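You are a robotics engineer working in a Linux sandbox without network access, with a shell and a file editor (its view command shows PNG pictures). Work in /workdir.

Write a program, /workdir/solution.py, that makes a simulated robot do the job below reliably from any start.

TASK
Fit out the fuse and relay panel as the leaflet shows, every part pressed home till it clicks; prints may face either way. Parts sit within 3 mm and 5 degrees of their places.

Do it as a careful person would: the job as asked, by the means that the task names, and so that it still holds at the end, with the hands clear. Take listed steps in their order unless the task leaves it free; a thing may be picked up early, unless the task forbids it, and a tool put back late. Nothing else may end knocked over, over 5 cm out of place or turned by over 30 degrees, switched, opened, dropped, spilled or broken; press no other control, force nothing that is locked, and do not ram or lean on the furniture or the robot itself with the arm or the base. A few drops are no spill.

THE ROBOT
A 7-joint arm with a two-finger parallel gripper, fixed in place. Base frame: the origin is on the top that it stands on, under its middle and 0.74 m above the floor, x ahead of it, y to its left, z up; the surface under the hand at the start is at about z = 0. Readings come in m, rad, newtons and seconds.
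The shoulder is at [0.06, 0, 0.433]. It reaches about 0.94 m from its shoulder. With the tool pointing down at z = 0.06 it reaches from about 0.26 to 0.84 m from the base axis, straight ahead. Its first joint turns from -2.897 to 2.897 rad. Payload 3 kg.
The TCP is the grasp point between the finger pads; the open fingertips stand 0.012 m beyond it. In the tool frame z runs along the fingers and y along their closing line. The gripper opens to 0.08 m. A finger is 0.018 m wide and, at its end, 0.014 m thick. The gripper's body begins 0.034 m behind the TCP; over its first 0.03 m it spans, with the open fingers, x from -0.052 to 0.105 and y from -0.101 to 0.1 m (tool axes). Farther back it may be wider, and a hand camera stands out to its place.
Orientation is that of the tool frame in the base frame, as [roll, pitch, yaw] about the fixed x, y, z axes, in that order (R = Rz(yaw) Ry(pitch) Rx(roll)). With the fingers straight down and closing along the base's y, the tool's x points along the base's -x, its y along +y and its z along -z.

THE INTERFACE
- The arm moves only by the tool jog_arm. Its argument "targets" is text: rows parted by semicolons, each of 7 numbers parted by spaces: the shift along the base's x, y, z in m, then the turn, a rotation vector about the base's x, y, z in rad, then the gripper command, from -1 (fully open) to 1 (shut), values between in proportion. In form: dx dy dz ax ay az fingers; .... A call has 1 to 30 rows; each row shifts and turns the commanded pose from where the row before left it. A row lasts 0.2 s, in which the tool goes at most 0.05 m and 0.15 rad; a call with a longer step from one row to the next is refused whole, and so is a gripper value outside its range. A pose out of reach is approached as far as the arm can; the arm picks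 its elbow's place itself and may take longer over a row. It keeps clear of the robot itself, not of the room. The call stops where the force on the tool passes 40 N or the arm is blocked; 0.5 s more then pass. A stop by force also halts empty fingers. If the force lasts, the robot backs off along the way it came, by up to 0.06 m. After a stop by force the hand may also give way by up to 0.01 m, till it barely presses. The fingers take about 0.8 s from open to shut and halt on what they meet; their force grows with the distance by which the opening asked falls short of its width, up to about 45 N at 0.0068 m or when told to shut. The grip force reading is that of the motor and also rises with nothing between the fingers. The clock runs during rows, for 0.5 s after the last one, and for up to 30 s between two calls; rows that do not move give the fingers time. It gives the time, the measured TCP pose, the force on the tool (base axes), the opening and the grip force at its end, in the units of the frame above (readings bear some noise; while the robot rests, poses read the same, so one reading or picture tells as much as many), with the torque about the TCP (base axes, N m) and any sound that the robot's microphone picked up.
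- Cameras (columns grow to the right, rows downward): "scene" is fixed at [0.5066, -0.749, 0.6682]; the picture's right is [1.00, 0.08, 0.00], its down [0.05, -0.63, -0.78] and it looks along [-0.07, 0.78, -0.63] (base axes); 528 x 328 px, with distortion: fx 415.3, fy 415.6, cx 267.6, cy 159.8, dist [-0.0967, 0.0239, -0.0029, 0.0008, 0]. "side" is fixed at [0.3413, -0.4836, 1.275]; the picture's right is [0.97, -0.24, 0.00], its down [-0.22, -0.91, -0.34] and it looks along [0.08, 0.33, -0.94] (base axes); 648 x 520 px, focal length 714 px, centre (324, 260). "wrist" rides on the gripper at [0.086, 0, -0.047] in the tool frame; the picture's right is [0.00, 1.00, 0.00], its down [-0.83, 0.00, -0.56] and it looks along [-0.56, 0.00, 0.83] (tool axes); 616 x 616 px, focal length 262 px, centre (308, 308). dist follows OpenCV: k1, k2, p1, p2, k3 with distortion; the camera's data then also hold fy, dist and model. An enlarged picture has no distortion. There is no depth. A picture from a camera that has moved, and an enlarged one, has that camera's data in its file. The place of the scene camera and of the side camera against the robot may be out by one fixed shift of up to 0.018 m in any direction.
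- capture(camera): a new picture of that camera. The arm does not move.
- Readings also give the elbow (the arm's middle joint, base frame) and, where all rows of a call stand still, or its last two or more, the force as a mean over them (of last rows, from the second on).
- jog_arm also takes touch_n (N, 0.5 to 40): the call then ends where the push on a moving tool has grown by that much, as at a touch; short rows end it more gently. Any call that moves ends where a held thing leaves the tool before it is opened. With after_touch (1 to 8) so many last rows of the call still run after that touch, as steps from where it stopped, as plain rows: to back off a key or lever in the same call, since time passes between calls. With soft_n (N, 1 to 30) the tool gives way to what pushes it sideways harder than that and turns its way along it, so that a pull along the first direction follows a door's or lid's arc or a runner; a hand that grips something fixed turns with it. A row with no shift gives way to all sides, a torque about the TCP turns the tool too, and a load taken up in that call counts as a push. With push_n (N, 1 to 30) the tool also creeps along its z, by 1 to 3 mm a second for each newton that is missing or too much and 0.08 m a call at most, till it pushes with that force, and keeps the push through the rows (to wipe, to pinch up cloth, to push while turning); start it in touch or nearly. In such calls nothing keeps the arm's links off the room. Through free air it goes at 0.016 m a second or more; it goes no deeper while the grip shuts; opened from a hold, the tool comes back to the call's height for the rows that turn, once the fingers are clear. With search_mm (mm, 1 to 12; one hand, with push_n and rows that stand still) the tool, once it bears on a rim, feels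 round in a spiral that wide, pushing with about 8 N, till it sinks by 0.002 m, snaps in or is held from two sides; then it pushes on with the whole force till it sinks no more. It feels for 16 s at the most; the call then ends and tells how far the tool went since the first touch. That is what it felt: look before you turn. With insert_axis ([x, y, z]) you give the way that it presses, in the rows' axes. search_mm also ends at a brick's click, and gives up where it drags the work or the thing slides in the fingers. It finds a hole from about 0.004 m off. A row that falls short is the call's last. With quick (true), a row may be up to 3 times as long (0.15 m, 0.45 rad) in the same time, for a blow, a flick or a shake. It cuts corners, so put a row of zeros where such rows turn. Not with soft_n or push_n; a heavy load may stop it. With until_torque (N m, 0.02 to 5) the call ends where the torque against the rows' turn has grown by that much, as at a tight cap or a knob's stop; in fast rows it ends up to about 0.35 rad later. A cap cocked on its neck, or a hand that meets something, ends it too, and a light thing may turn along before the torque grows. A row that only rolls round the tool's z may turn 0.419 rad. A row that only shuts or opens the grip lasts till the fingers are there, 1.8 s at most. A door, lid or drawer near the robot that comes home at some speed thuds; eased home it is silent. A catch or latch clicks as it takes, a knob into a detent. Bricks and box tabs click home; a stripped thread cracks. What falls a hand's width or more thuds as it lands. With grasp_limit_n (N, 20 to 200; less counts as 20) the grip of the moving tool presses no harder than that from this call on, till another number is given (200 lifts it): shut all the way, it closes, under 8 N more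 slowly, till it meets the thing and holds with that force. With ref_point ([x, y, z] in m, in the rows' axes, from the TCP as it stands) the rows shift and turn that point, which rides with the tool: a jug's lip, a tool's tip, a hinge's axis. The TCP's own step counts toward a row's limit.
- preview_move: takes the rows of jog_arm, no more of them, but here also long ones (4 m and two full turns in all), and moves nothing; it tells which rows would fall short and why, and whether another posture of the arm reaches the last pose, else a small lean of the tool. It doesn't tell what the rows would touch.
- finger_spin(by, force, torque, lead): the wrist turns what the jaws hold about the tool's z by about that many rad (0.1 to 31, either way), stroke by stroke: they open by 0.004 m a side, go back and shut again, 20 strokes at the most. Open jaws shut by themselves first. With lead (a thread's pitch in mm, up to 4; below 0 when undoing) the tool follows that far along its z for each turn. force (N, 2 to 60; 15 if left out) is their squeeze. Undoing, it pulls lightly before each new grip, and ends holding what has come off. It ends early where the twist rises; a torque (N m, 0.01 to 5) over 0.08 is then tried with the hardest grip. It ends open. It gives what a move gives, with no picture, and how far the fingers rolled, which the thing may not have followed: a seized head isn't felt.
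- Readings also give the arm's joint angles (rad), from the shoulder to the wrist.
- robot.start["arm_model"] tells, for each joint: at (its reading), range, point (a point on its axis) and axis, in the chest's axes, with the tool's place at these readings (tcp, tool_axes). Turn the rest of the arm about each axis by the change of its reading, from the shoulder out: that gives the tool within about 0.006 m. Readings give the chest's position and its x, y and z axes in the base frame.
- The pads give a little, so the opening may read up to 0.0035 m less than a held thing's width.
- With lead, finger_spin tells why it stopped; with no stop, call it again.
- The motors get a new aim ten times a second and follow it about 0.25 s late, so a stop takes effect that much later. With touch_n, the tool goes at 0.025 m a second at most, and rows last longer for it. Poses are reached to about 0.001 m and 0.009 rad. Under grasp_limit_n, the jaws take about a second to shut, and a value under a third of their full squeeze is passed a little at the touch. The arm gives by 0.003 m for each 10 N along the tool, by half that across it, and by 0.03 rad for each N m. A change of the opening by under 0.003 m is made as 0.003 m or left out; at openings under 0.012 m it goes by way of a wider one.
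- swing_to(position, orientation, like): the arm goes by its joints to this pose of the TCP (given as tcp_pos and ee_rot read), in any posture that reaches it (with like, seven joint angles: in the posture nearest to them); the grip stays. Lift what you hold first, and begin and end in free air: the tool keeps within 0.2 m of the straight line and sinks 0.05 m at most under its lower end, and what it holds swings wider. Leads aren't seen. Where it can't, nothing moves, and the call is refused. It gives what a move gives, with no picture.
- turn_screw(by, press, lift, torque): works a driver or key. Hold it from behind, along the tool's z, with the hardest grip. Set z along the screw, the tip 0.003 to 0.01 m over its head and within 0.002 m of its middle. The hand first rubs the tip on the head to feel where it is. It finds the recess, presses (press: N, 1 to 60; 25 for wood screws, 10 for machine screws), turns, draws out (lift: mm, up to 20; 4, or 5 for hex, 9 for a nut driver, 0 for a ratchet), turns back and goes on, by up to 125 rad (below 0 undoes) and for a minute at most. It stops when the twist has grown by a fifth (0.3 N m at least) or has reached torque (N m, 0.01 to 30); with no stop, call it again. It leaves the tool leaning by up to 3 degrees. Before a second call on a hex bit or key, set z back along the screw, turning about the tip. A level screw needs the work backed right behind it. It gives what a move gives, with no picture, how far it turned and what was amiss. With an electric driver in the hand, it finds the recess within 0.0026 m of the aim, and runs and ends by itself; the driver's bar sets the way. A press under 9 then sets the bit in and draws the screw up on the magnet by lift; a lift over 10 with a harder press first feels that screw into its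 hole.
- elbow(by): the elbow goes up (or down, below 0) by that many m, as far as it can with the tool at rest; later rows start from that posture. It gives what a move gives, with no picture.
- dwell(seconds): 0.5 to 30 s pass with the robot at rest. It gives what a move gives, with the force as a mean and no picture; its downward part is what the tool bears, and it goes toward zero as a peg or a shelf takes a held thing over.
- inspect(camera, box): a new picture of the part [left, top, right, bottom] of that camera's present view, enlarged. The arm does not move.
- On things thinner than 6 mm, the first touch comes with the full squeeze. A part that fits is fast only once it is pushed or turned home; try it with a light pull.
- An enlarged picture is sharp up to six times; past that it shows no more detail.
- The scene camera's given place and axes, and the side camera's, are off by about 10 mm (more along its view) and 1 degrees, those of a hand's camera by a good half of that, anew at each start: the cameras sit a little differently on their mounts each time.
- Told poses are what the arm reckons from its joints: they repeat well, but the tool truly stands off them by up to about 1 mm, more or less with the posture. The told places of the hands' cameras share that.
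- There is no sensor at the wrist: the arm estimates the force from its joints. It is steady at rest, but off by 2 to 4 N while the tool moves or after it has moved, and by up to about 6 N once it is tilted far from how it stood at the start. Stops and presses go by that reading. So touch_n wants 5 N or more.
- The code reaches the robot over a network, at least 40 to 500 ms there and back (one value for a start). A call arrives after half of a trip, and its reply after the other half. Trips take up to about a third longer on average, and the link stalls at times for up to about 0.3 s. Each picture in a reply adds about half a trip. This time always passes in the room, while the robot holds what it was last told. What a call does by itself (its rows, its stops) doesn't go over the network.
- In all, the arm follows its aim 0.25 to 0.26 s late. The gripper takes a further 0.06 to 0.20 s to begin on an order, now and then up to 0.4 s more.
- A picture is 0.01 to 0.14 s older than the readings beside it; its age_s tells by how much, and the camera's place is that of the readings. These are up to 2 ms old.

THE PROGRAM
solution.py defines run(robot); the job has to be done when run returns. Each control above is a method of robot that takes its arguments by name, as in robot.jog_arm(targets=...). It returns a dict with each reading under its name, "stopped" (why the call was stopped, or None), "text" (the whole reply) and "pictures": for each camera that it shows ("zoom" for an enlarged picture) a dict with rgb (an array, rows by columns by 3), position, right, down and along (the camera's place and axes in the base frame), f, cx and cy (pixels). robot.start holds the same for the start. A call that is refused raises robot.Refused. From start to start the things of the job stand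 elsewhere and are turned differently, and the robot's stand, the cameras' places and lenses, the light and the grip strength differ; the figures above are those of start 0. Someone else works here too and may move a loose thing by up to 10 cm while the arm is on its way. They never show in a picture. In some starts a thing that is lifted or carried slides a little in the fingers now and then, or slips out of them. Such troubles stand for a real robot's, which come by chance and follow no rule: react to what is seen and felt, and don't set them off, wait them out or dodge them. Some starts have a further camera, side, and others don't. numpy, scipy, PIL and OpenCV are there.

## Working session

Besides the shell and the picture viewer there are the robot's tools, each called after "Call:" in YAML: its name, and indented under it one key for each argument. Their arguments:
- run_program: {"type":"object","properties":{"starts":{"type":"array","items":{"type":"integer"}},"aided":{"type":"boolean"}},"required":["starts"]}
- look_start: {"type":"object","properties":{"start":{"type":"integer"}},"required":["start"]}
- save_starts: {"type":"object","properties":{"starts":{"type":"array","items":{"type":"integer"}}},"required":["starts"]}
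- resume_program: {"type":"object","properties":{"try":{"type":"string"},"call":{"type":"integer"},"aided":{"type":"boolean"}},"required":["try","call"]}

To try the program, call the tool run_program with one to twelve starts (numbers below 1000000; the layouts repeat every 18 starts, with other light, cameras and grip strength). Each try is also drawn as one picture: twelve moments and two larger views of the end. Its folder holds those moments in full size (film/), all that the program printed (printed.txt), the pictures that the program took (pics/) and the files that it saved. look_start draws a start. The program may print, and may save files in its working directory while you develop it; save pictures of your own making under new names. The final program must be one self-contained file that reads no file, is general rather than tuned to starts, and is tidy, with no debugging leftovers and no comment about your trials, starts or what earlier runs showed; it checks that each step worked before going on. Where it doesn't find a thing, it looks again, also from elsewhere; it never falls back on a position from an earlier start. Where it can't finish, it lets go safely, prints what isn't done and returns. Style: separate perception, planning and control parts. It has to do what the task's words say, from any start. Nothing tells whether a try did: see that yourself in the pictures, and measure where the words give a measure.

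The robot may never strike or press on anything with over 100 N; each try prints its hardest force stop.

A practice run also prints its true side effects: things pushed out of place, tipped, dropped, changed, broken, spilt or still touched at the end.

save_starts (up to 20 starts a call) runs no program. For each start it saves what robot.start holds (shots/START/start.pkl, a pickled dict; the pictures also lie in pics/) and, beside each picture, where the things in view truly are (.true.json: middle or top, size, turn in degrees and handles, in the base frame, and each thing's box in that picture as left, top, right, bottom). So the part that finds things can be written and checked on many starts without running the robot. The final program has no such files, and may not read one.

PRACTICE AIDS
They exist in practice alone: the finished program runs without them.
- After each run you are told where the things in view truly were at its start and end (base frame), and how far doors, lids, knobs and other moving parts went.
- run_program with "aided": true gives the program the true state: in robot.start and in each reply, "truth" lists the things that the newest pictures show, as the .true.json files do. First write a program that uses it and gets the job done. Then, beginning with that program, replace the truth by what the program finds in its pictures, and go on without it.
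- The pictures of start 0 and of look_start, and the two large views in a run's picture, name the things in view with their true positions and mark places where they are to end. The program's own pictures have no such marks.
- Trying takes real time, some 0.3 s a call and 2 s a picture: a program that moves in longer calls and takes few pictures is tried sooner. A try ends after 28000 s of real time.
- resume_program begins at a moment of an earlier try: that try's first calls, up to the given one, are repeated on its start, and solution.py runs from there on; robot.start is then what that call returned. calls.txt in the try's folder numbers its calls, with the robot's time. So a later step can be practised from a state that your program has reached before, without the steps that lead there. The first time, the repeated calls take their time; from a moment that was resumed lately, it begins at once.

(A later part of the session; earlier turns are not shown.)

```bash
cd /workdir/dev; cat src/36_survey.py src/40_bench.py
```

```text
# ======================================================================================
# Perception: the survey of the bench
# ======================================================================================

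FAINT = 0.04
LEVEL = (0.05, 0.05, 0.001, 0.002, 0.002, 0.2)


def table_tone(views, panel):
    seen = [tones.reshape(-1, 3) for _, tones in level_tones(views, Grid(panel @ pose(-Y * 0.08), 0.4, 0.2, 0.005))]
    return np.nanmedian(np.concatenate(seen), axis=0)


def find_leaflet(views, panel, table):
    """The leaflet stands behind the panel: a wide stretch without the table's hue."""
    grid = Grid(panel @ pose((0, 0.22, 0)), 0.5, 0.14, 0.004)
    paper = level_evidence(views, grid, Strangeness(table))[..., 2]

    def pattern(x, y):
        return [region((np.abs(x) < 0.2) & (y > 0) & (y < 0.03))
                - region((np.abs(x) < 0.2) & (y < 0) & (y > -0.03))
                - 0.5 * region((np.abs(np.abs(x) - 0.24) < 0.02) & (np.abs(y - 0.01) < 0.01))]

    frame, score = best_match(grid, [paper], pattern, 0.27, np.arange(-30, 31, 2) * DEG)
    if score < 0.3:
        return None
    return fit_pose(PAGE, Strangeness(table), frame, views, Boxes(), (0.025, 0.012, 0.005), LEVEL)[1]


def holder_contrast(board, frame, views, grey):
    """By how much more edges show on a board's holders than between them."""
    grid = Grid(frame @ pose(Z * board.size[2]), 0.08, 0.065, 0.0015)
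    edges = norm(level_evidence(views, grid, grey)[..., :2], axis=2)
    away = board.solid[1:].at(frame).distances(grid.points).min(axis=2)
    return edges[away < 0.001].mean() - edges[away > 0.005].mean()


def find_boards(views, panel, table):
    """The poses of the two boards that the parts came on."""
    grey = Likeness(GREY, table)
    fits = []
    for _, rough in face_matches(BOARDS[0].size, grey, views, panel, (0.45, 0.32), 0.008, 0.004, 6):
        rough[2, 3] = panel[2, 3]
        if norm(rough[:2, 3] - panel[:2, 3]) > 0.12:
            for (n, board), yaw in itertools.product(enumerate(BOARDS), (0, np.pi)):
                score, frame = fit_pose(board, grey, rough @ turn(Z * yaw), views, Boxes(), (0.01, 0.004), LEVEL)
                fits.append((score + holder_contrast(board, frame, views, grey), frame, n))
    boards = {}
    for score, frame, n in sorted(fits, key=lambda fit: -fit[0]):
        if score > 0.4 and n not in boards and all(norm(frame[:2, 3] - at[:2, 3]) > 0.12 for at in boards.values()):
            boards[n] = frame
    return boards


def hue_spots(kind, likeness, views, zone, halves, count):
    """The middles of the most marked patches of a part's hue and size."""
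    grid = Grid(pose(Z * (0.6 * kind.shape.size.min() + 0.004)) @ zone, *halves, 0.002)
    total = np.zeros(grid.points.shape[:2] + (2,), np.float32)
    for window, tones in level_tones(views, grid):
        hue = likeness(tones)
        total[window] += np.dstack([np.nan_to_num(hue), np.isfinite(hue)])
    hue, size = total[..., 0] / np.maximum(total[..., 1], 1), kind.shape.size.max() / grid.step
    patches = blur(hue, 0.22 * size) - blur(hue, 0.7 * size)
    peaks = np.argwhere((patches == ndimage.maximum_filter(patches, int(size))) & (patches > 0.02))
    peaks = peaks[np.argsort(-patches[tuple(peaks.T)])][:count]
    return grid.place(peaks[:, ::-1]) * [1, 1, 0] + Z * zone[2, 3]


def candidates(kind, table, views, zone, halves, fixtures, credence):
    """Poses within a zone at which a part may lie, best first, with their scores."""
    shape, likeness = kind.shape, Likeness(kind.hue, table)
    step = np.clip(shape.size.max() / 15, 1.0 * MM, 2.2 * MM)
    floors = zone[2, 3] + np.array([0, 0.008])
    if likeness.vivid or shape is FUSE:
        reach = [0.008 + 0.2 * shape.size.max()] * 2
        rough = [pair for spot in hue_spots(kind, likeness, views, zone, halves, 4 if likeness.vivid else 20)
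                 for pair in rough_poses(shape, likeness, views, pose(spot), reach, floors, step, 2)]
    else:
        rough = rough_poses(shape, likeness, views, zone, halves, floors, step, 25)
    rough = [(score, frame) for score, frame in sorted(rough, key=lambda pair: -pair[0])
             if fixtures.clearance(shape.body, frame[None])[0] > -0.0085 and not likeness.rules_out(shape, frame, views)]
    fits = []
    for score, frame in rough[:8 if likeness.vivid else 16]:
        fit, frame = best(fit_pose(shape, likeness, moved(shape, frame, [0, 0, 0, *spin]), views, fixtures.grown(-MM),
                                   (6 * MM, 3 * MM)) for spin in reversals(shape, frame))
        afloat = np.clip(min(underside(shape, frame), fixtures.clearance(shape.solid, frame[None])[0]), 0, 1)
        fits.append((fit * score * credence(shape, raised(frame, 2 * MM)) / (1 + (afloat / 0.01) ** 2), frame))
    return sorted(fits, key=lambda fit: -fit[0])


def assign(options):
    """For each kind one of its scored poses, or none: the likeliest choice in which no two overlap."""
    beam = [(1.0, {})]
    for kind, fits in sorted(options.items(), key=lambda item: -item[0].shape.size.prod()):
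        frames, grown = np.array([frame for _, frame in fits]).reshape(-1, 4, 4), []
        for total, chosen in beam:
            taken = sum((other.shape.body.at(frame) for other, (_, frame) in chosen.items()), Boxes())
            free = np.flatnonzero(taken.clearance(kind.shape.body, frames) > -2.5 * MM)
            grown += [(total * fits[n][0], {**chosen, kind: fits[n]}) for n in free[:3]] + [(total * FAINT, chosen)]
        beam = sorted(grown, key=lambda state: -state[0])[:40]
    return beam[0][1]


def pinpoint(kind, table, views, guess, floor, blockers, credence):
    """The best fit of a part in close pictures of the place where it is thought to lie."""
    shape, likeness = kind.shape, Likeness(kind.hue, table)
    step = np.clip(shape.size.max() / 25, 0.7 * MM, 2 * MM)
    rough = rough_poses(shape, likeness, views, pose(middle(shape, guess)), [0.04 if shape is COVER else 0.016] * 2,
                        floor + np.array([0, 0.008]), step, 2)
    seeds = [guess] + [frame for _, frame in rough if credence(shape, frame) > 0.2][:3]
    if shape is not COVER:
        return locate(shape, likeness, seeds, views, blockers, credence)
    seeds += [guess @ pose(X * shift) for shift in np.arange(-60, 61, 8) * MM]
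    score, frame = locate(shape, likeness, seeds, views, blockers, credence)
    return score, lid_side(views, frame)


def lid_side(views, frame):
    """The pose of a cover that lies flat, turned over if need be: its lid is paler and bluer than its clear walls."""
    over = moved(COVER, frame, [0, 0, 0, np.pi, 0, 0])
    upright, upturned = (frame, over) if frame[2, 2] > 0 else (over, frame)
    face = Grid(np.eye(4), *(COVER.size[:2] / 2 - 2 * MM), MM).points.reshape(-1, 3)
    leads, weights = [], []
    for view in views:
        eye, tints = apply(inv(upright), view.eye[None])[0], []
        for own, other in ((COVER.size[2], 0), (0, COVER.size[2])):
            points = face + Z * own
            beyond = points + (eye - points) * (other - own) / (eye[2] - own)
            alone = np.any(np.abs(beyond[:, :2]) > COVER.size[:2] / 2 + MM, axis=1)
            tint = view.tones(view.project(apply(upright, points)), 1) @ [0.5, -1, 1]
            tints.append(tint[alone & np.isfinite(tint)])
        if min(map(len, tints)) > 50:
            leads.append(np.median(tints[0]) - np.median(tints[1]))
            weights.append(min(map(len, tints)))
    if upright[2, 2] < 0.8 or not leads:
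        return frame
    return upright if np.average(leads, weights=weights) > 0.03 else upturned


def settled(kind, table, views, fit, floors, blockers):
    """The pose of a fitted part: flat on one of the floors, if that explains the pictures about as well."""
    shape, (score, frame) = kind.shape, fit
    frame = squared(shape, frame)
    flat = laid(shape, frame, min(floors, key=lambda floor: abs(floor - underside(shape, frame))))
    tilt = norm(difference(flat, frame)[1])
    if tilt > 10 * DEG or abs(middle(shape, flat)[2] - middle(shape, frame)[2]) > 3 * MM:
        return frame
    flat_score, refitted = refit(kind, table, views, flat, blockers, (2 * MM, 1.2 * MM, 1.2 * MM))
    if flat_score < 0.85 * score and tilt * norm(shape.size) > 2.6 * MM:
        return frame
    return laid(shape, refitted, underside(shape, flat))


def refit(kind, table, views, frame, blockers, reaches):
    """The fit of a part that may have shifted and turned on its floor."""
    up = np.abs(frame[2, :3])
    give = np.concatenate([(3 - 2.8 * up) * MM, 0.004 + 0.1 * up])
    return fit_pose(kind.shape, Likeness(kind.hue, table), frame, views, blockers, reaches, give)


def slide_in_hand(kind, table, view, local):
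    """How far a part has shifted and turned between the fingers, in its own axes."""
    across, centre = np.abs(local[:3, 1]), pose(kind.shape.middle)
    give = np.concatenate([(3 - 2.9 * across) * MM, 0.004 + 0.12 * across])
    _, frame = fit_pose(kind.shape, Likeness(kind.hue, table), view.tool @ inv(local), [view], Boxes(),
                        (5 * MM, 2.5 * MM, 1.2 * MM, 0.8 * MM), give)
    return difference(local @ inv(view.tool) @ frame @ centre, centre)
# ======================================================================================
# What is known of the bench
# ======================================================================================

class Bench:
    """Where things stand, in the base frame."""

    def __init__(self, panel):
        self.panel = panel
        self.table = None
        self.leaflet = None
        self.boards = {}
        self.parts = {}
        self.fitted = []
        self.shunned = []

    def cleared(self):
        """The same bench without the loose parts."""
        bench = copy.copy(self)
        bench.parts = {kind: self.parts[kind] for kind in self.fitted}
        return bench

    def place(self, x, y, z=0.0):
        return apply(self.panel, np.array([[x, y, z]]))[0]

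    def home(self, kind):
        return self.panel @ kind.home

    def depth(self):
        """How far behind the panel the bench may be used: as far as the leaflet's prop."""
        return 0.3 if self.leaflet is None else apply(inv(self.panel), self.leaflet[None, :3, 3])[0, 1] + 0.19

    def screens(self):
        """The things that stand high enough to hide parts."""
        return STAND + (Boxes() if self.leaflet is None else LEAFLET.at(self.leaflet))

    def fixtures(self):
        return sum((BOARDS[n].solid.at(frame) for n, frame in self.boards.items()), PANEL.at(self.panel))

    def credence(self, shape, frame):
        """How far a part's pose can be believed: it does not sink into the top, a board, the housing or fitted parts."""
        solid = sum((BOARDS[n].solid.at(at) for n, at in self.boards.items()), PANEL[:2].at(self.panel))
        solid += Boxes() if shape is COVER else self.cleared().loose()
        gap = min(underside(shape, frame) - self.panel[2, 3], solid.clearance(shape.body, frame[None])[0])
        return commonness(shape, frame) / (1 + (max(-gap - 3 * MM, 0) / (4 * MM)) ** 2)

    def loose(self, *without):
        return sum((kind.shape.solid.at(frame) for kind, frame in self.parts.items() if kind not in without), Boxes())

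    def room(self):
        """The top, and what the arm keeps out of: the back, the space over it and the unsurveyed corners."""
        back = self.depth() / MM
        return Boxes.spanning((-2000, 2000, -2000, 2000, -100, 0), (-2000, 2000, back, 1000, 0, 1500),
                              (-2000, 2000, back - 150, 1000, 560, 1500),
                              (-2000, -445, 262, 1000, 0, 230), (445, 2000, 262, 1000, 0, 230)).at(self.panel)

    def obstacles(self, *without):
        return self.room() + self.screens() + self.fixtures() + self.loose(*without)
```

```bash
cd /workdir/dev; cat src/50_arm.py src/55_views.py src/70_driver.py
```

```text
# ======================================================================================
# Planning: the arm
# ======================================================================================

PALM = (Boxes.spanning((-21, 21, -102, 102, -60, -34), (-33, 33, -104, 104, -108, -42),
                       (-52, -20, -40, 40, -100, -45))
        + Boxes.spanning((-15, 15, -18, 18, -14, 14)).at(pose((0.091, 0, -0.0635)) @ turn(-Y * 34 * DEG))
        + Boxes.spanning((20, 85, -10, 10, -105, -62)))
STAND = Boxes.spanning((-200, 149, -135, 218, 66, 104), (-130, 110, -90, 150, 0, 66),
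                       (-100, 105, -100, 100, 100, 240), (-20, 137, -75, 75, 100, 400), (-190, -130, 140, 200, 100, 1100))


def fingers(opening, shut_to=None):
    """The fingers at an opening, or all that they sweep as they close to shut_to."""
    outer, inner = opening / 2 / MM, (opening if shut_to is None else shut_to) / 2 / MM
    steps = ((9, 14.3, -6, 12), (9, 18.5, -13, -6), (10, 23, -20, -13), (11, 31, -34, -20))
    return Boxes.spanning(*[(-half, half, side * inner, side * (outer + thick), z0, z1)
                            for side in (-1, 1) for half, thick, z0, z1 in steps])


def steps_between(start, goal, spacing):
    """Postures on the straight way from one to another, up to and with the last."""
    return np.linspace(start, goal, int(np.abs(goal - start).max() / spacing) + 2)[1:]


class Arm:
    """Kinematics of the arm, from the model that the robot gives of itself."""

    def __init__(self, start):
        model = start['arm_model']
        chest = pose(start['chest position'], np.transpose(start['chest axes']))
        self.rest = np.array(model['at'])
        self.low, self.high = np.array(model['range']).T
        self.points = apply(chest, np.array(model['point']))
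        self.axes = unit(np.array(model['axis']) @ chest[:3, :3].T)
        self.tool = chest @ pose(model['tcp'], Rotation.from_matrix(np.transpose(model['tool_axes'])).as_matrix())
        self.cross = np.cross(np.eye(3), self.axes[:, None])
        self.shoulder, self.refused = self.points[1], []
        elbow, wrist, flange = self.points[[3, 5, 6]]
        upper, bend, fore, side, along = self.axes[2:]
        head = flange - along * ((flange - wrist) @ along)
        balls = [(2, self.shoulder + upper * 0.23, 0.065), (2, elbow - bend * 0.05, 0.066), (3, elbow + bend * 0.05, 0.066),
                 (4, wrist - fore * 0.30, 0.06), (4, wrist - fore * 0.23, 0.06),
                 (4, wrist - fore * 0.17 + side * 0.045, 0.05), (4, wrist - fore * 0.12 + side * 0.08, 0.04),
                 (4, wrist - fore * 0.06 + side * 0.085, 0.045), (4, wrist + side * 0.07, 0.062),
                 (5, wrist, 0.06), (5, head - along * 0.035, 0.06), (5, head + along * 0.02, 0.058),
                 (6, head + along * 0.075, 0.058)]
        self.ball_links, self.ball_centres, self.ball_radii = map(np.array, zip(*balls))

    def links(self, joints):
        """How each link has moved since the rest posture, for a stack of postures."""
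        angle = (joints - self.rest)[..., None, None]
        spin = np.eye(3) + np.sin(angle) * self.cross + (1 - np.cos(angle)) * (self.cross @ self.cross)
        moves = pose(self.points - np.einsum('njab,jb->nja', spin, self.points), spin)
        for j in range(1, 7):
            moves[:, j] = moves[:, j - 1] @ moves[:, j]
        return moves

    def tools(self, joints):
        return self.links(np.atleast_2d(joints))[:, 6] @ self.tool

    def jacobians(self, joints):
        """The tool's poses, and how they change with the joints (turns weighted by a lever)."""
        moves = self.links(joints)
        tools = moves[:, 6] @ self.tool
        axes = np.einsum('njab,jb->nja', moves[..., :3, :3], self.axes)
        points = np.einsum('njab,jb->nja', moves[..., :3, :3], self.points) + moves[..., :3, 3]
        rows = np.concatenate([np.cross(axes, tools[:, None, :3, 3] - points), 0.25 * axes], axis=2)
        return tools, np.swapaxes(rows, 1, 2)

    def solve(self, goals, seeds, steps=12, swivel=None):
        """Postures near the seeds that put the tool at the goals, and which of them do."""
        joints = np.array(seeds, float)
        for step in range(steps + 1):
            tools, jacobian = self.jacobians(joints)
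            shift, spin = difference(goals, tools)
            error = np.concatenate([shift, 0.25 * spin], axis=1)
            if step == steps:
                break
            damping = 2e-5 + 0.1 * np.sum(error ** 2, axis=1)[:, None, None]
            wish = np.zeros_like(joints)
            if swivel is not None and step < steps - 6:
                wish[:, 2] = 0.3 * (swivel - joints[:, 2])
                wish += np.maximum(self.low + 0.35 - joints, 0) - np.maximum(joints - self.high + 0.35, 0)
                error -= np.einsum('nij,nj->ni', jacobian, wish)
            square = jacobian @ np.swapaxes(jacobian, 1, 2) + damping * np.eye(6)
            change = wish + np.einsum('nij,ni->nj', jacobian, np.linalg.solve(square, error[..., None])[..., 0])
            change *= 0.5 / np.maximum(np.abs(change).max(axis=1, keepdims=True), 0.5)
            joints = np.clip(joints + change, self.low + 0.04, self.high - 0.04)
        return joints, norm(error, axis=1) < 0.0005

    def postures(self, goals):
        """Several elbow-up postures for each goal: the goal's index and the joints."""
        starts = ((0, 0, 0.5), (0.5, -1.3, 0.8), (-0.5, 1.3, 0.8), (0.3, 2.2, 0.7), (-0.3, -2.2, 0.7))
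        index = np.repeat(np.arange(len(goals)), len(starts))
        wrists = goals[index, :3, 3] - 0.2 * goals[index, :3, 2] - self.shoulder
        reach = np.clip(norm(wrists[:, :2], axis=1), 0.3, 0.75)
        seeds = np.zeros((len(index), 7))
        seeds[:, [2, 4, 5]] = np.tile(starts, (len(goals), 1))
        seeds[:, 1], seeds[:, 3] = 2.4 * reach - 0.7, 3.7 - 3.2 * reach
        seeds[:, 0] = heading(wrists) - seeds[:, 2] * np.cos(seeds[:, 1])
        left = np.swapaxes(self.tools(seeds)[:, :3, :3], 1, 2) @ goals[index, :3, :3]
        middle = (self.low[6] + self.high[6]) / 2
        roll = np.arctan2(left[:, 1, 0] - left[:, 0, 1], left[:, 0, 0] + left[:, 1, 1])
        seeds[:, 6] = middle + wrapped(roll - middle)
        joints, reached = self.solve(goals[index], seeds, steps=26, swivel=seeds[:, 2].copy())
        return index[reached], joints[reached]

    def strain(self, joints):
        """How ill a posture is suited to fine moves, or how like one that the arm did not take."""
        slack = np.minimum(joints - self.low, self.high - joints)
        weakest = np.linalg.svd(self.jacobians(joints)[1], compute_uv=False)[:, -1]
        return (np.sum(np.maximum(0.35 - slack, 0) ** 2, axis=1) * 30 + 0.4 * joints[:, 2] ** 2
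                + 0.08 * joints[:, 4] ** 2 + np.maximum(0.07 - weakest, 0) * 30
                + sum(3 * np.exp(-norm(joints - other, axis=1) / 0.6) for other in self.refused))

    def clearance(self, joints, obstacles):
        """The least gap between the obstacles and the links."""
        moves = self.links(joints)[:, self.ball_links]
        centres = np.einsum('nkab,kb->nka', moves[..., :3, :3], self.ball_centres) + moves[..., :3, 3]
        return (obstacles.distances(centres).min(axis=2) - self.ball_radii).min(axis=1)

    def route(self, start, goal, hand, obstacles):
        """Postures that lead clear of the obstacles to the goal, which is the last of them; or None."""
        def gaps(joints):
            return np.minimum(self.clearance(joints, obstacles), obstacles.clearance(hand, self.tools(joints)))

        def clear(a, b):
            joints = steps_between(a, b, 0.04)
            tools = self.tools(joints)[:, :3, 3]
            wanted = [gap - 0.003 + 0.15 * norm(tools - end, axis=1) for gap, end in zip(end_gaps, ends)]
            return np.all(gaps(joints) >= np.minimum(np.minimum(*wanted), 0.025))

        end_gaps, ends = gaps(np.array([start, goal])), self.tools([start, goal])[:, :3, 3]
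        if clear(start, goal):
            return [goal]
        chance = np.random.default_rng(0)
        for spread in (0.15, 0.3, 0.6, 1.0):
            share = chance.uniform(0.1, 0.9, (150, 1))
            vias = start + share * (goal - start) + chance.normal(0, spread, (150, 7))
            vias = np.clip(vias, self.low + 0.1, self.high - 0.1)
            vias = vias[gaps(vias) >= 0.025]
            for via in vias[np.argsort(norm(vias - start, axis=1) + norm(vias - goal, axis=1))][:30]:
                if clear(start, via) and clear(via, goal):
                    return [via, goal]
        return None
# ======================================================================================
# Planning: postures and places to look from
# ======================================================================================

def best_posture(arm, goals, costs, hand, obstacles, joints_now, inertia=0.2, margin=0.02):
    """The cheapest goal that the arm reaches with room to spare: the goal and the joints."""
    free = np.flatnonzero(obstacles.clearance(hand, goals) >= margin)
    free = free[np.argsort(costs[free])]
    for batch in np.array_split(free, len(free) // 80 + 1):
        if not len(batch):
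            continue
        index, joints = arm.postures(goals[batch])
        if len(index):
            total = (costs[batch[index]] + 0.5 * arm.strain(joints) + inertia * norm(joints - joints_now, axis=1)
                     + np.where(arm.clearance(joints, obstacles) >= margin, 0, np.inf))
            if np.isfinite(total.min()):
                return goals[batch[index[total.argmin()]]], joints[total.argmin()]
    return None


def lookouts(place, toward, distance, mount, blockers, roll=None):
    """Tool poses from which the camera sees a place, clear of the fingers, and their costs.

    The wish is a camera at that distance in the direction toward, seen from the place.
    """
    goals, costs = [], []
    around = np.arange(8) * np.pi / 4
    leans = [(0, 0)] + [(lean * DEG, side) for lean in (12, 25, 40) for side in around]
    rolls = np.arange(12) * np.pi / 6
    aside = unit(np.cross(toward, X if abs(toward[0]) < 0.9 else Y))
    for lean, side in leans:
        ray = -Rotation.from_rotvec(lean * Rotation.from_rotvec(toward * side).apply(aside)).apply(toward)
        screened = blockers.grown(0.008).block((place - ray * 0.04)[None], -ray[None])[0]
        ups = np.stack([np.cos(rolls), np.sin(rolls), 0 * rolls], axis=1)
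        rights = unit(np.cross(ups, ray))
        axes = np.stack([rights, np.cross(ray, rights), np.broadcast_to(ray, rights.shape)], axis=2)
        for stretch in (1, 1.35):
            cameras = pose(place - ray * distance * stretch, axes) @ turn(-X * 17 * DEG)
            goals.append(cameras @ inv(mount))
            unwished = 0 * rolls if roll is None else 0.8 * np.abs(wrapped(rolls - roll))
            costs.append(3 * lean + 2 * (stretch - 1) + 4 * screened + unwished + 0.5 * (1 + goals[-1][:, 2, 2]))
    return np.concatenate(goals), np.concatenate(costs)
# ======================================================================================
# Control: the robot's calls
# ======================================================================================

class Trouble(Exception):
    """A step did not work out."""


class Miss(Trouble):
    """The hand did not get hold of a part."""


class Driver:
    """Moves the robot and keeps its latest readings."""

    def __init__(self, robot):
        self.robot = robot
        self.mount = Mount()
        self.command = -1.0
        self.clicks = 0
        self.note(robot.start)
        self.aim = self.tool
        self.mount.note(self.tool, View(robot.start['pictures']['wrist']).told)

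    def note(self, reply):
        self.reply = reply
        self.tool = pose(reply['tcp_pos'], Rotation.from_euler('xyz', reply['ee_rot']).as_matrix())
        self.joints = np.array(reply['joint angles'])
        self.force = np.array(reply['ft_force'])
        self.opening = reply['grip_width']
        heard = [line for line in reply['text'].splitlines() if line.startswith('heard')]
        self.clicks += any('snap' in line or 'click' in line for line in heard)

    def swing(self, goal, joints):
        """Go by the joints to a pose; tells whether the arm took the order."""
        angles = Rotation.from_matrix(goal[:3, :3]).as_euler('xyz')
        try:
            self.note(self.robot.swing_to(position=goal[:3, 3].tolist(), orientation=angles.tolist(),
                                          like=joints.tolist()))
        except self.robot.Refused:
            return False
        if not self.settle(goal):
            raise Trouble('a swing was stopped')
        return True

    def follow(self, *legs, **options):
        """Go straight from goal to goal, each given with its longest step a row; tells whether the tool got there."""
        rows, start = [], self.aim
        for goal, step in legs:
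            shift, spin = difference(goal, start)
            count = int(np.ceil(max(norm(shift) / step, norm(spin) / 0.1, 1)))
            rows += [' '.join(f'{value:.6f}' for value in (*shift / count, *spin / count, self.command))] * count
            start = goal
        for done in range(0, len(rows), 30):
            self.note(self.robot.jog_arm(targets=';'.join(rows[done:done + 30]), **options))
            if self.reply['stopped']:
                break
        return self.settle(start)

    def glide(self, goal, step=0.025, **options):
        return self.follow((goal, step), **options)

    def feel(self, near, goal, force):
        """Go to a pose near a goal and creep on; tells whether the tool met that force on the way."""
        return not self.follow((near, 5 * MM), (goal, 1.2 * MM), touch_n=force)

    def touch(self, near, goal):
        """Feel for a light touch; an early one is tried again, since the force reading wavers as the arm sets off."""
        met = self.feel(near, goal, 6)
        return self.feel(near, goal, 8) if met and self.tool[2, 3] > near[2, 3] - 2 * MM else met

    def withdraw(self, way):
        """Back out along an approach, slowly at first; go on after a stop."""
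        for _ in range(2):
            if self.follow((pose(way.back * 0.015) @ self.aim, 5 * MM), (way.hover, 0.025)):
                return

    def search(self, millimetres):
        """Bear down lightly and feel round in a spiral until the tool sinks."""
        self.note(self.robot.jog_arm(targets=f'0 0 0 0 0 0 {self.command}', push_n=10, search_mm=millimetres,
                                     insert_axis=[0, 0, -1]))
        self.aim = self.tool

    def settle(self, goal):
        arrived = not self.reply['stopped'] and 'out of reach' not in self.reply['text']
        self.aim = goal if arrived else self.tool
        return arrived

    def grip(self, opening, limit=200):
        command = float(np.clip(1 - opening / 0.04, -1, 1))
        if command != self.command:
            self.command = command
            self.glide(self.aim, grasp_limit_n=limit)

    def look(self):
        return self.wrist_view(self.robot.capture(camera='wrist')['pictures']['wrist'])

    def zoom(self, place, radius):
        """An enlarged picture of a ball round a place."""
        whole = View(self.robot.start['pictures']['wrist'], self.mount)
        whole.told = self.tool @ self.mount.told()
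        size = len(whole.rgb)
        local = apply(inv(whole.frame), place[None])[0]
        half = np.clip(whole.focal[0] * radius * norm(local) / local[2] ** 2, size / 12, size / 2)
        column, row = np.clip(whole.project(place), half, size - half)
        box = [int(column - half), int(row - half), int(column - half) + int(2 * half), int(row - half) + int(2 * half)]
        return self.wrist_view(self.robot.inspect(camera='wrist', box=box)['pictures']['zoom'])

    def wrist_view(self, picture):
        view = View(picture, self.mount)
        self.mount.note(self.tool, view.told)
        view.tool, view.opening = view.told @ inv(self.mount.told()), self.opening
        return view
```

```bash
cd /workdir/dev; cat src/60_holds.py
```

```text
# ======================================================================================
# Planning: how to take a part and where to put it
# ======================================================================================

PAD_STEP = 0.75 * MM
PAD = np.array([(x + 0.5, 0, z + 0.5) for x in range(-12, 12) for z in range(-8, 16)]) * PAD_STEP
TIP_HEIGHTS = np.array([0.8, 1.6, 3, 4.5, 6, 9, 13, 19, 27]) * MM
MARGIN = 0.6 * MM
LET_GO = 4 * MM
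HOVER = 0.11


def lean_of(tool):
    return np.arctan2(norm(tool[:2, 2]), -tool[2, 2])


def hand_at_work(opening, shut_to=None):
    return PALM.grown(np.array([[3], [3], [0.8], [3], [3]]) * MM) + fingers(opening, shut_to)


def grasps(shape, frame, closing, lean, step, heights):
    """Tool poses in a part's frame that close along one of its axes, and the cost of each.

    The tool comes from above, with its tips at the heights over the part's underside,
    and leans so that its camera rises.
    """
    down = unit(-frame[2, :3] * (1 - np.abs(closing)))
    ahead = np.cross(closing, down)
    axes = np.transpose([ahead * np.cos(lean) - down * np.sin(lean), closing, down * np.cos(lean) + ahead * np.sin(lean)])
    corners = shape.corners - shape.middle
    reach, bottom = min((corners @ ahead).max(), 25 * MM) + 15 * MM, (corners @ down).max()
    depths = bottom - heights[heights < np.ptp(corners @ down)] - 9 * MM * abs(np.sin(lean)) - 12 * MM * np.cos(lean)
    places = (np.arange(-reach, reach, step)[:, None, None] * ahead + depths[:, None] * down).reshape(-1, 3) + shape.middle
    if closing[2]:
        places[:, 2] = (shape.corners[:, 2].min() + shape.corners[:, 2].max()) / 2
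    pads = places[:, None] + PAD @ axes.T
    low = np.resize(heights[:len(depths)], len(places)) < 2 * MM
    centre, halves = shape.bearing(closing)
    bears = np.all((np.abs(pads - centre) < halves) | (closing != 0), axis=2)
    area = bears.sum(axis=1) * PAD_STEP ** 2
    lever = np.abs(np.sum((pads - shape.middle) @ ahead * bears, axis=1)) / np.maximum(bears.sum(axis=1), 1)
    enough = area >= (0.55 * 4 * halves[0] * halves[1] if closing[2] and shape is not COVER else 8 * MM ** 2)
    costs = 12 * MM / np.sqrt(area + 1e-9) + 25 * lever + 0.12 * low
    return pose(places[enough], axes), costs[enough]


def touches(shape, frame):
    """Tool poses that put the shut fingertips on a part's top, and the cost of each.

    Leaning fingers reach past the middle, so that the part does not tip as they draw it.
    """
    leans, yaws = np.meshgrid(np.array([0, 15, -15, 27, -27, 36, 42, 46, 50, 53]) * DEG, np.arange(0, 360, 6) * DEG)
    leans, yaws, centre = leans.reshape(-1, 1), yaws.reshape(-1, 1), middle(shape, frame)
    enter, leave = shape.body.at(frame).crossings(centre[None], Z[None])
    tips = (12 * Z - 9 * np.sign(leans) * X) * MM
    past = pose(X * np.sign(leans) * (0.35 * shape.size.min() + 1.2 * MM))
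    tops = pose(centre + Z * leave[enter < leave].max()) @ turn(Z * yaws) @ past
    return tops @ turn(X * np.pi) @ turn(Y * leans) @ pose(-tips), 0.7 * np.abs(leans[:, 0])


def path_lengths(free, start):
    """How far each free cell of a raster is from a start, in cells; those at the edge of the free room count double."""
    lengths, toll = np.full(free.shape, np.inf), ~ndimage.binary_erosion(free, np.ones((3, 3)))
    for _ in range(2 * len(free)):
        lengths[start] = 0
        onward = ndimage.grey_erosion(lengths, structure=-np.hypot(*np.mgrid[-1:2, -1:2]), mode='nearest') + toll
        lengths = np.where(free, np.minimum(lengths, onward), np.inf)
    return lengths


def descent(lengths, end):
    """The rows and columns of the shortest path back to the start, from the cell with a flat index."""
    padded, path = np.pad(lengths, 1, constant_values=np.inf), [np.array(np.unravel_index(end, lengths.shape))]
    while lengths[tuple(path[-1])] > 0:
        row, column = path[-1]
        around = padded[row:row + 3, column:column + 3] + 0.99 * np.hypot(*np.mgrid[-1:2, -1:2])
        path.append(path[-1] + np.unravel_index(around.argmin(), (3, 3)) - 1)


class Hold:
    """A grasp on a part: the tool's pose in the part's frame and where it takes it, and the part's goal."""

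    def __init__(self, local, tool, width, opening, goal, cost):
        self.local, self.tool, self.width, self.opening, self.goal, self.cost = local, tool, width, opening, goal, cost
        self.take = self.leave = self.rest = self.slide = self.held = None


class Approach:
    """A straight way to a pose of the tool, from a posture in free air."""

    def __init__(self, tool, hover, joints, cost):
        self.tool, self.hover, self.joints, self.cost = tool, hover, joints, cost
        self.back = unit(hover[:3, 3] - tool[:3, 3])


def approaches(arm, tools, hand, obstacles, joints_now, upright=False):
    """The best approach to each of the tool poses, or None: from above between the fingers, or else along them."""
    found = [None] * len(tools)
    index, joints = arm.postures(tools)
    above = unit(Z - tools[:, :3, 1] * tools[:, 2:3, 1])
    for extra, backs in ((0, above), (0.5, -tools[:, :3, 2]))[:1 if upright else 2]:
        way = pose(backs[:, None] * np.array([0, 0.1, 0.25, 0.45, 0.7, 1])[:, None] * HOVER) @ tools[:, None]
        gaps = obstacles.clearance(hand, way.reshape(-1, 4, 4)).reshape(len(tools), -1)
        free = ((gaps.min(axis=1) > 0) & (gaps[:, -1] > 0.008))[index]
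        if not free.any():
            continue
        lows = joints[free]
        highs, reached = arm.solve(way[index[free], -1], lows)
        reached &= np.minimum(arm.clearance(lows, obstacles), arm.clearance(highs, obstacles)) > 0.008
        costs = (extra + 0.5 * np.maximum(arm.strain(lows), arm.strain(highs))
                 + 0.1 * norm(highs - joints_now, axis=1) + 0.5 * np.maximum(np.abs(highs - lows).max(axis=1) - 0.5, 0))
        for n, high, cost in zip(index[free][reached], highs[reached], costs[reached]):
            if found[n] is None or cost < found[n].cost:
                found[n] = Approach(tools[n], way[n, -1], high, cost)
    return found


def lies_well(shape, frame):
    """Whether a part rests on a face from which it can be fitted."""
    up = frame[2, :3]
    return up[2] > 0.9 if shape is COVER else abs(up[1]) > 0.9 if shape is FUSE else abs(up[2]) < 0.1


def releases(shape, frame, closing, floor):
    """Poses at which a part may be let go, each with the pose in which it then comes to rest.

    One that stands on end is also let go past its tipping point. The cover is righted by way of its end.
    """
    stands = [laid(shape, frame @ turn(closing * quarter * np.pi / 2), floor) for quarter in (0, 1, -1)]
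    found = [(rest, rest) for rest in stands if lies_well(shape, rest)]
    if lies_well(shape, stands[0]):
        return found
    ends, margins = (stands[1:], [12]) if shape is COVER else (stands[:1], [5, 25])
    for upright, axis in itertools.product(ends, np.concatenate([np.eye(3), -np.eye(3)])):
        fallen = laid(shape, upright @ turn(axis * np.pi / 2), floor)
        if lies_well(shape, fallen):
            tipping = np.arctan2(*(np.abs(one[2, :3]) @ shape.size for one in (fallen, upright)))
            found += [(lowered(shape, upright @ turn(axis * (tipping + margin * DEG)), floor), fallen) for margin in margins]
    return found + [(stands[0], stands[0])] * (shape is COVER)


class Planner:
    """Finds holds that the hand and the arm have room for, both where a part lies and at its goal."""

    def __init__(self, arm, bench, joints):
        self.arm, self.bench, self.joints = arm, bench, joints

    def holds(self, kind, frame, as_if, closing, leans, heights, step, goals, here, there):
        """The best hold for each lean and goal; as_if is the pose that the part takes as the fingers close."""
        shape, found = kind.shape, []
        width = np.ptp(apply(frame, shape.corners) @ as_if[:3, :3] @ closing)
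        here = here.near(frame[:3, 3], 0.2)
        for lean in np.array(leans) * DEG:
            local, costs = grasps(shape, as_if, closing, lean, step, heights)
            if not len(local):
                continue
            wide, narrow = (here.clearance(hand_at_work(width + play, width), as_if @ local, 0.005) >= MARGIN
                            for play in (7 * MM, 4 * MM))
            costs = np.where(narrow & (shape.solid.clearance(PALM, local) > 3 * MM), costs + 0.4 * ~wide, np.inf)
            for goal in goals:
                if np.isfinite(costs.min()) and lean_of(goal @ local[0]) < 62 * DEG:
                    room = there.near(goal[:3, 3], 0.2).clearance(hand_at_work(width + LET_GO, width), goal @ local, 0.005)
                    total = np.where(room < MARGIN, np.inf, costs)
                    n = total.argmin()
                    if np.isfinite(total[n]):
                        opening = width + (7 * MM if wide[n] else 4 * MM)
                        found.append(Hold(local[n], as_if @ local[n], width, opening, goal, total[n]))
        return found

    def reachable(self, holds, here):
        """Those of the holds that the arm can take, cheapest first."""
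        for opening in {hold.opening for hold in holds}:
            some = [hold for hold in holds if hold.opening == opening]
            tools = np.array([hold.tool for hold in some])
            for hold, take in zip(some, approaches(self.arm, tools, hand_at_work(opening), here, self.joints)):
                hold.take = take
        for hold in holds:
            hold.cost += self.shyness(hold.tool)
        return sorted((hold for hold in holds if hold.take), key=lambda hold: hold.cost + hold.take.cost)

    def shyness(self, tool):
        """The cost of a tool's pose for being like those that have failed."""
        gaps = [difference(tool, failed) for failed in self.bench.shunned]
        return sum(1.5 * np.exp(-norm(shift) / 0.02 - norm(spin) / 0.6) for shift, spin in gaps)

    def fitting_holds(self, kind, frame, here):
        """Holds in which a part can be turned upright and started in its place."""
        shape, start, up = kind.shape, pose(Z * kind.proud) @ self.bench.home(kind), frame[2, :3]
        goals = [start @ turn(Z * yaw) for yaw in np.linspace(0, 2 * np.pi, 12 if shape is BUNG else 2, endpoint=False)]
        there = self.bench.obstacles(kind)
        if up[2] > 0.9:
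            holds = [hold for closing in (Y, -Y) for hold in self.holds(
                kind, frame, frame, closing, (-15, 0, 15, 30, 45), TIP_HEIGHTS[3:], 5 * MM, goals, here, there)]
            for hold in holds:
                hold.cost += 1.5 * lean_of(hold.local)
            return holds
        if not lies_well(shape, frame) or norm(difference(laid(shape, frame, 0), frame)[1]) > DEG:
            return []
        closing = np.cross(np.round(up), Z)
        return self.holds(kind, frame, frame, closing, (44, 47, 50, 52), TIP_HEIGHTS[:1], 0.5 * MM, goals, here, there)

    def fit(self, kind):
        """The best hold that takes a part to its place; or None."""
        here = self.bench.obstacles(kind)
        holds = self.reachable(self.fitting_holds(kind, self.bench.parts[kind], here), here)
        for hold in holds[:16]:
            hold.leave, = approaches(self.arm, (hold.goal @ hold.local)[None], hand_at_work(hold.width), here,
                                     hold.take.joints, upright=True)
        return min((hold for hold in holds if hold.leave), default=None,
                   key=lambda hold: hold.cost + hold.take.cost + hold.leave.cost)

    def moving_holds(self, kind, frame, here, skews):
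        """Holds in which a part can be laid on a bare table; the fingers may turn it a little as they close."""
        shape, table = kind.shape, self.bench.room()[:1]
        found = []
        for axis, skew in itertools.product(np.eye(3), skews):
            along = frame[:3, :3] @ axis
            if abs(along[2]) > 0.75 or np.ptp(shape.corners @ axis) > 0.07:
                continue
            slopes = {np.clip(np.arcsin(along[2]), -limit, limit).round(2) for limit in (25 * DEG, 10 * DEG, 0)}
            for slope, side in itertools.product(slopes, (1, -1)):
                wanted = turn(Z * (heading(along) + skew * DEG))[:3, :3] @ [np.cos(slope), 0, np.sin(slope)]
                twist = swing_between(axis, wanted @ frame[:3, :3])
                as_if = moved(shape, frame, [0, 0, 0, *twist])
                pairs = releases(shape, as_if, axis, self.bench.panel[2, 3] + MM)
                for hold in self.holds(kind, frame, as_if, side * axis, (-30, -15, 0, 15, 30, 42, 52), TIP_HEIGHTS, 2.5 * MM,
                                       [goal for goal, _ in pairs], here, table):
                    hold.rest = next(rest for goal, rest in pairs if goal is hold.goal)
                    hold.cost += (1.5 * axis[2] + 4 * norm(twist) + 0.7 * lean_of(hold.tool)
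                                  + 0.7 * lean_of(hold.goal @ hold.local) + (hold.rest is not hold.goal)
                                  + 6 * (not lies_well(shape, hold.rest)))
                    found.append(hold)
        return found

    def move(self, kind, skews):
        """The best hold that takes a part to a free spot from which it can be fitted; or None."""
        frame, here = self.bench.parts[kind], self.bench.obstacles(kind)
        for skew in skews:
            for hold in self.reachable(self.moving_holds(kind, frame, here, {-skew, skew}), here)[:6]:
                if self.choose_spot(kind, hold, here):
                    return hold
        return None

    def hindrances(self, kind):
        """The loose parts that keep the hand from a part."""
        bench, frame = self.bench, self.bench.parts[kind]
        fixed = bench.cleared().obstacles()
        for hold in self.reachable(self.moving_holds(kind, frame, fixed, (-15, 0, 15)), fixed)[:1]:
            way = pose(hold.take.back * np.arange(0, 0.05, 0.01)[:, None]) @ hold.tool
            return [other for other, at in bench.parts.items() if other is not kind and other not in bench.fitted
                    and other.shape.solid.at(at).clearance(hand_at_work(hold.opening, hold.width), way).min() < 2 * MM]
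        return []

    def awkwardness(self, kind, shifts, here):
        """How hard a part would be to take after each of some level shifts."""
        shape, frame = kind.shape, self.bench.parts[kind]
        floor, ends = underside(shape, frame), middle(shape, frame) * [1, 1, 0] + shifts
        holds = self.moving_holds(kind, laid(shape, frame, floor), Boxes(), (0,))
        free = [here.clearance(hand_at_work(hold.opening + 8 * MM), pose(shifts) @ hold.tool, MM) > 0 for hold in holds]
        reach = np.abs(norm(ends[:, :2] - self.arm.shoulder[:2], axis=1) - 0.47)
        outside = norm(np.maximum(np.abs(apply(inv(self.bench.panel), ends)[:, :2]) - [0.38, 0.24], 0), axis=1)
        return (3 / (0.5 + np.sqrt(np.sum(free, axis=0))) + 15 * np.maximum(reach - 0.22, 0) + 30 * outside
                + 100 * here.distances(ends + Z * (floor - MM)).min(axis=1))

    def drag(self, kind):
        """The best way to slide a part under the shut fingertips to where it is easier to take; or None."""
        frame, here, hand = self.bench.parts[kind], self.bench.obstacles(kind), hand_at_work(0)
        tools, costs = touches(kind.shape, frame)
        gaps = here.clearance(hand, tools, 4 * MM)
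        holds = self.reachable([Hold(inv(frame) @ tool, tool, 0, 0, None, cost - 200 * gap)
                                for tool, cost, gap in zip(tools, costs, gaps) if gap > MARGIN], here)
        grid = Grid(np.eye(4), 0.3, 0.3, 0.01)
        shifts, start = grid.points.reshape(-1, 3), grid.points[..., 0].size // 2
        room = here.clearance(kind.shape.solid, pose(shifts + Z * 2 * MM) @ frame, 1.5 * MM)
        free = room > room[start] - 0.5 * MM
        awkward = np.full(len(shifts), np.inf)
        awkward[free] = self.awkwardness(kind, shifts[free], here)
        for hold in holds[:4] + holds[4::len(holds) // 12 + 1]:
            passable = free & (here.clearance(hand, pose(shifts) @ hold.tool, MM) > MARGIN)
            lengths = path_lengths(passable.reshape(grid.points.shape[:2]), tuple(grid.middle))
            totals = awkward + 3 * grid.step * lengths.ravel()
            if totals.min() > totals[start] - 0.1:
                continue
            hold.slide = grid.place(descent(lengths, totals.argmin())[::-1, ::-1])
            way = pose(hold.slide) @ hold.tool
            joints, reached = self.arm.solve(way, np.tile(hold.take.joints, (len(way), 1)))
            if reached.all() and self.arm.clearance(joints, here).min() > 0.008:
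                hold.leave, = approaches(self.arm, way[-1:], hand, here, joints[-1])
                hold.rest = pose(hold.slide[-1]) @ frame
                if hold.leave:
                    return hold
        return None

    def choose_spot(self, kind, hold, here):
        """Puts the goal of a hold where there is room to set the part down and to take it again."""
        shape, bench = kind.shape, self.bench
        goal, rest = (pose(-middle(shape, frame) * [1, 1, 0]) @ frame for frame in (hold.goal, hold.rest))
        rest = pose(-Z * MM) @ rest
        bare, table = Planner(self.arm, bench.cleared(), self.joints), bench.room()[:1]
        again = bare.fitting_holds(kind, rest, table) if lies_well(shape, rest) else bare.moving_holds(kind, rest, table, (0,))
        if not again:
            return False
        again = min(again, key=lambda other: other.cost)
        places = np.array([bench.place(x, y) * [1, 1, 0] for x in np.arange(-0.3, 0.31, 0.05) for y in np.arange(-0.28, -0.1, 0.04)])
        spots = (pose(places)[:, None] @ turn(Z * np.arange(8)[:, None] * np.pi / 4)).reshape(-1, 4, 4)
        things = here[1:]
        hands = [(hand_at_work(hold.opening), spots @ goal @ hold.local), (hand_at_work(again.opening), spots @ again.tool)]
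        room = np.min([things.clearance(shape.solid, spots @ rest) - 0.015] + [things.clearance(*hand) for hand in hands], axis=0)
        wrists = hands[1][1][:, :3, 3] - 0.2 * hands[1][1][:, :3, 2]
        costs = (8 * np.abs(norm(wrists[:, :2] - self.arm.shoulder[:2], axis=1) - 0.42)
                 + norm(spots[:, :2, 3] - hold.tool[:2, 3], axis=1)
                 + 0.3 * norm(difference(hands[0][1], hold.tool)[1], axis=1)
                 + 0.5 * norm(unit(hands[1][1][:, :2, 2] + 1e-9) - unit(spots[:, :2, 3]), axis=1)
                 + 12 * np.maximum(-0.18 - apply(inv(bench.panel), spots[:, :3, 3])[:, 1], 0))
        order = [n for n in np.argsort(costs) if room[n] > 0.01][:40]
        if not order:
            return False
        downs, ups = (approaches(self.arm, tools[order], hand, here, hold.take.joints, upright=True) for hand, tools in hands)
        options = [(costs[n] + down.cost + up.cost, n, down) for n, down, up in zip(order, downs, ups) if down and up]
        if options:
            _, n, hold.leave = min(options)
            hold.goal, hold.rest = spots[n] @ goal, spots[n] @ rest
        return bool(options)

    def press(self, kind):
        """The approach of the shut fingertips to the top of a part that is home; or None."""
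        top = self.bench.home(kind) @ pose(Z * (kind.shape.corners[:, 2].max() + 13.5 * MM))
        tools = top @ turn(Z * np.arange(4)[:, None] * np.pi / 2) @ turn(X * np.pi)
        ways = approaches(self.arm, tools, hand_at_work(0), self.bench.obstacles(kind), self.joints, upright=True)
        way = min(filter(None, ways), key=lambda one: one.cost, default=None)
        if way:
            way.tool = pose(-Z * 1.5 * MM) @ way.tool
        return way
```

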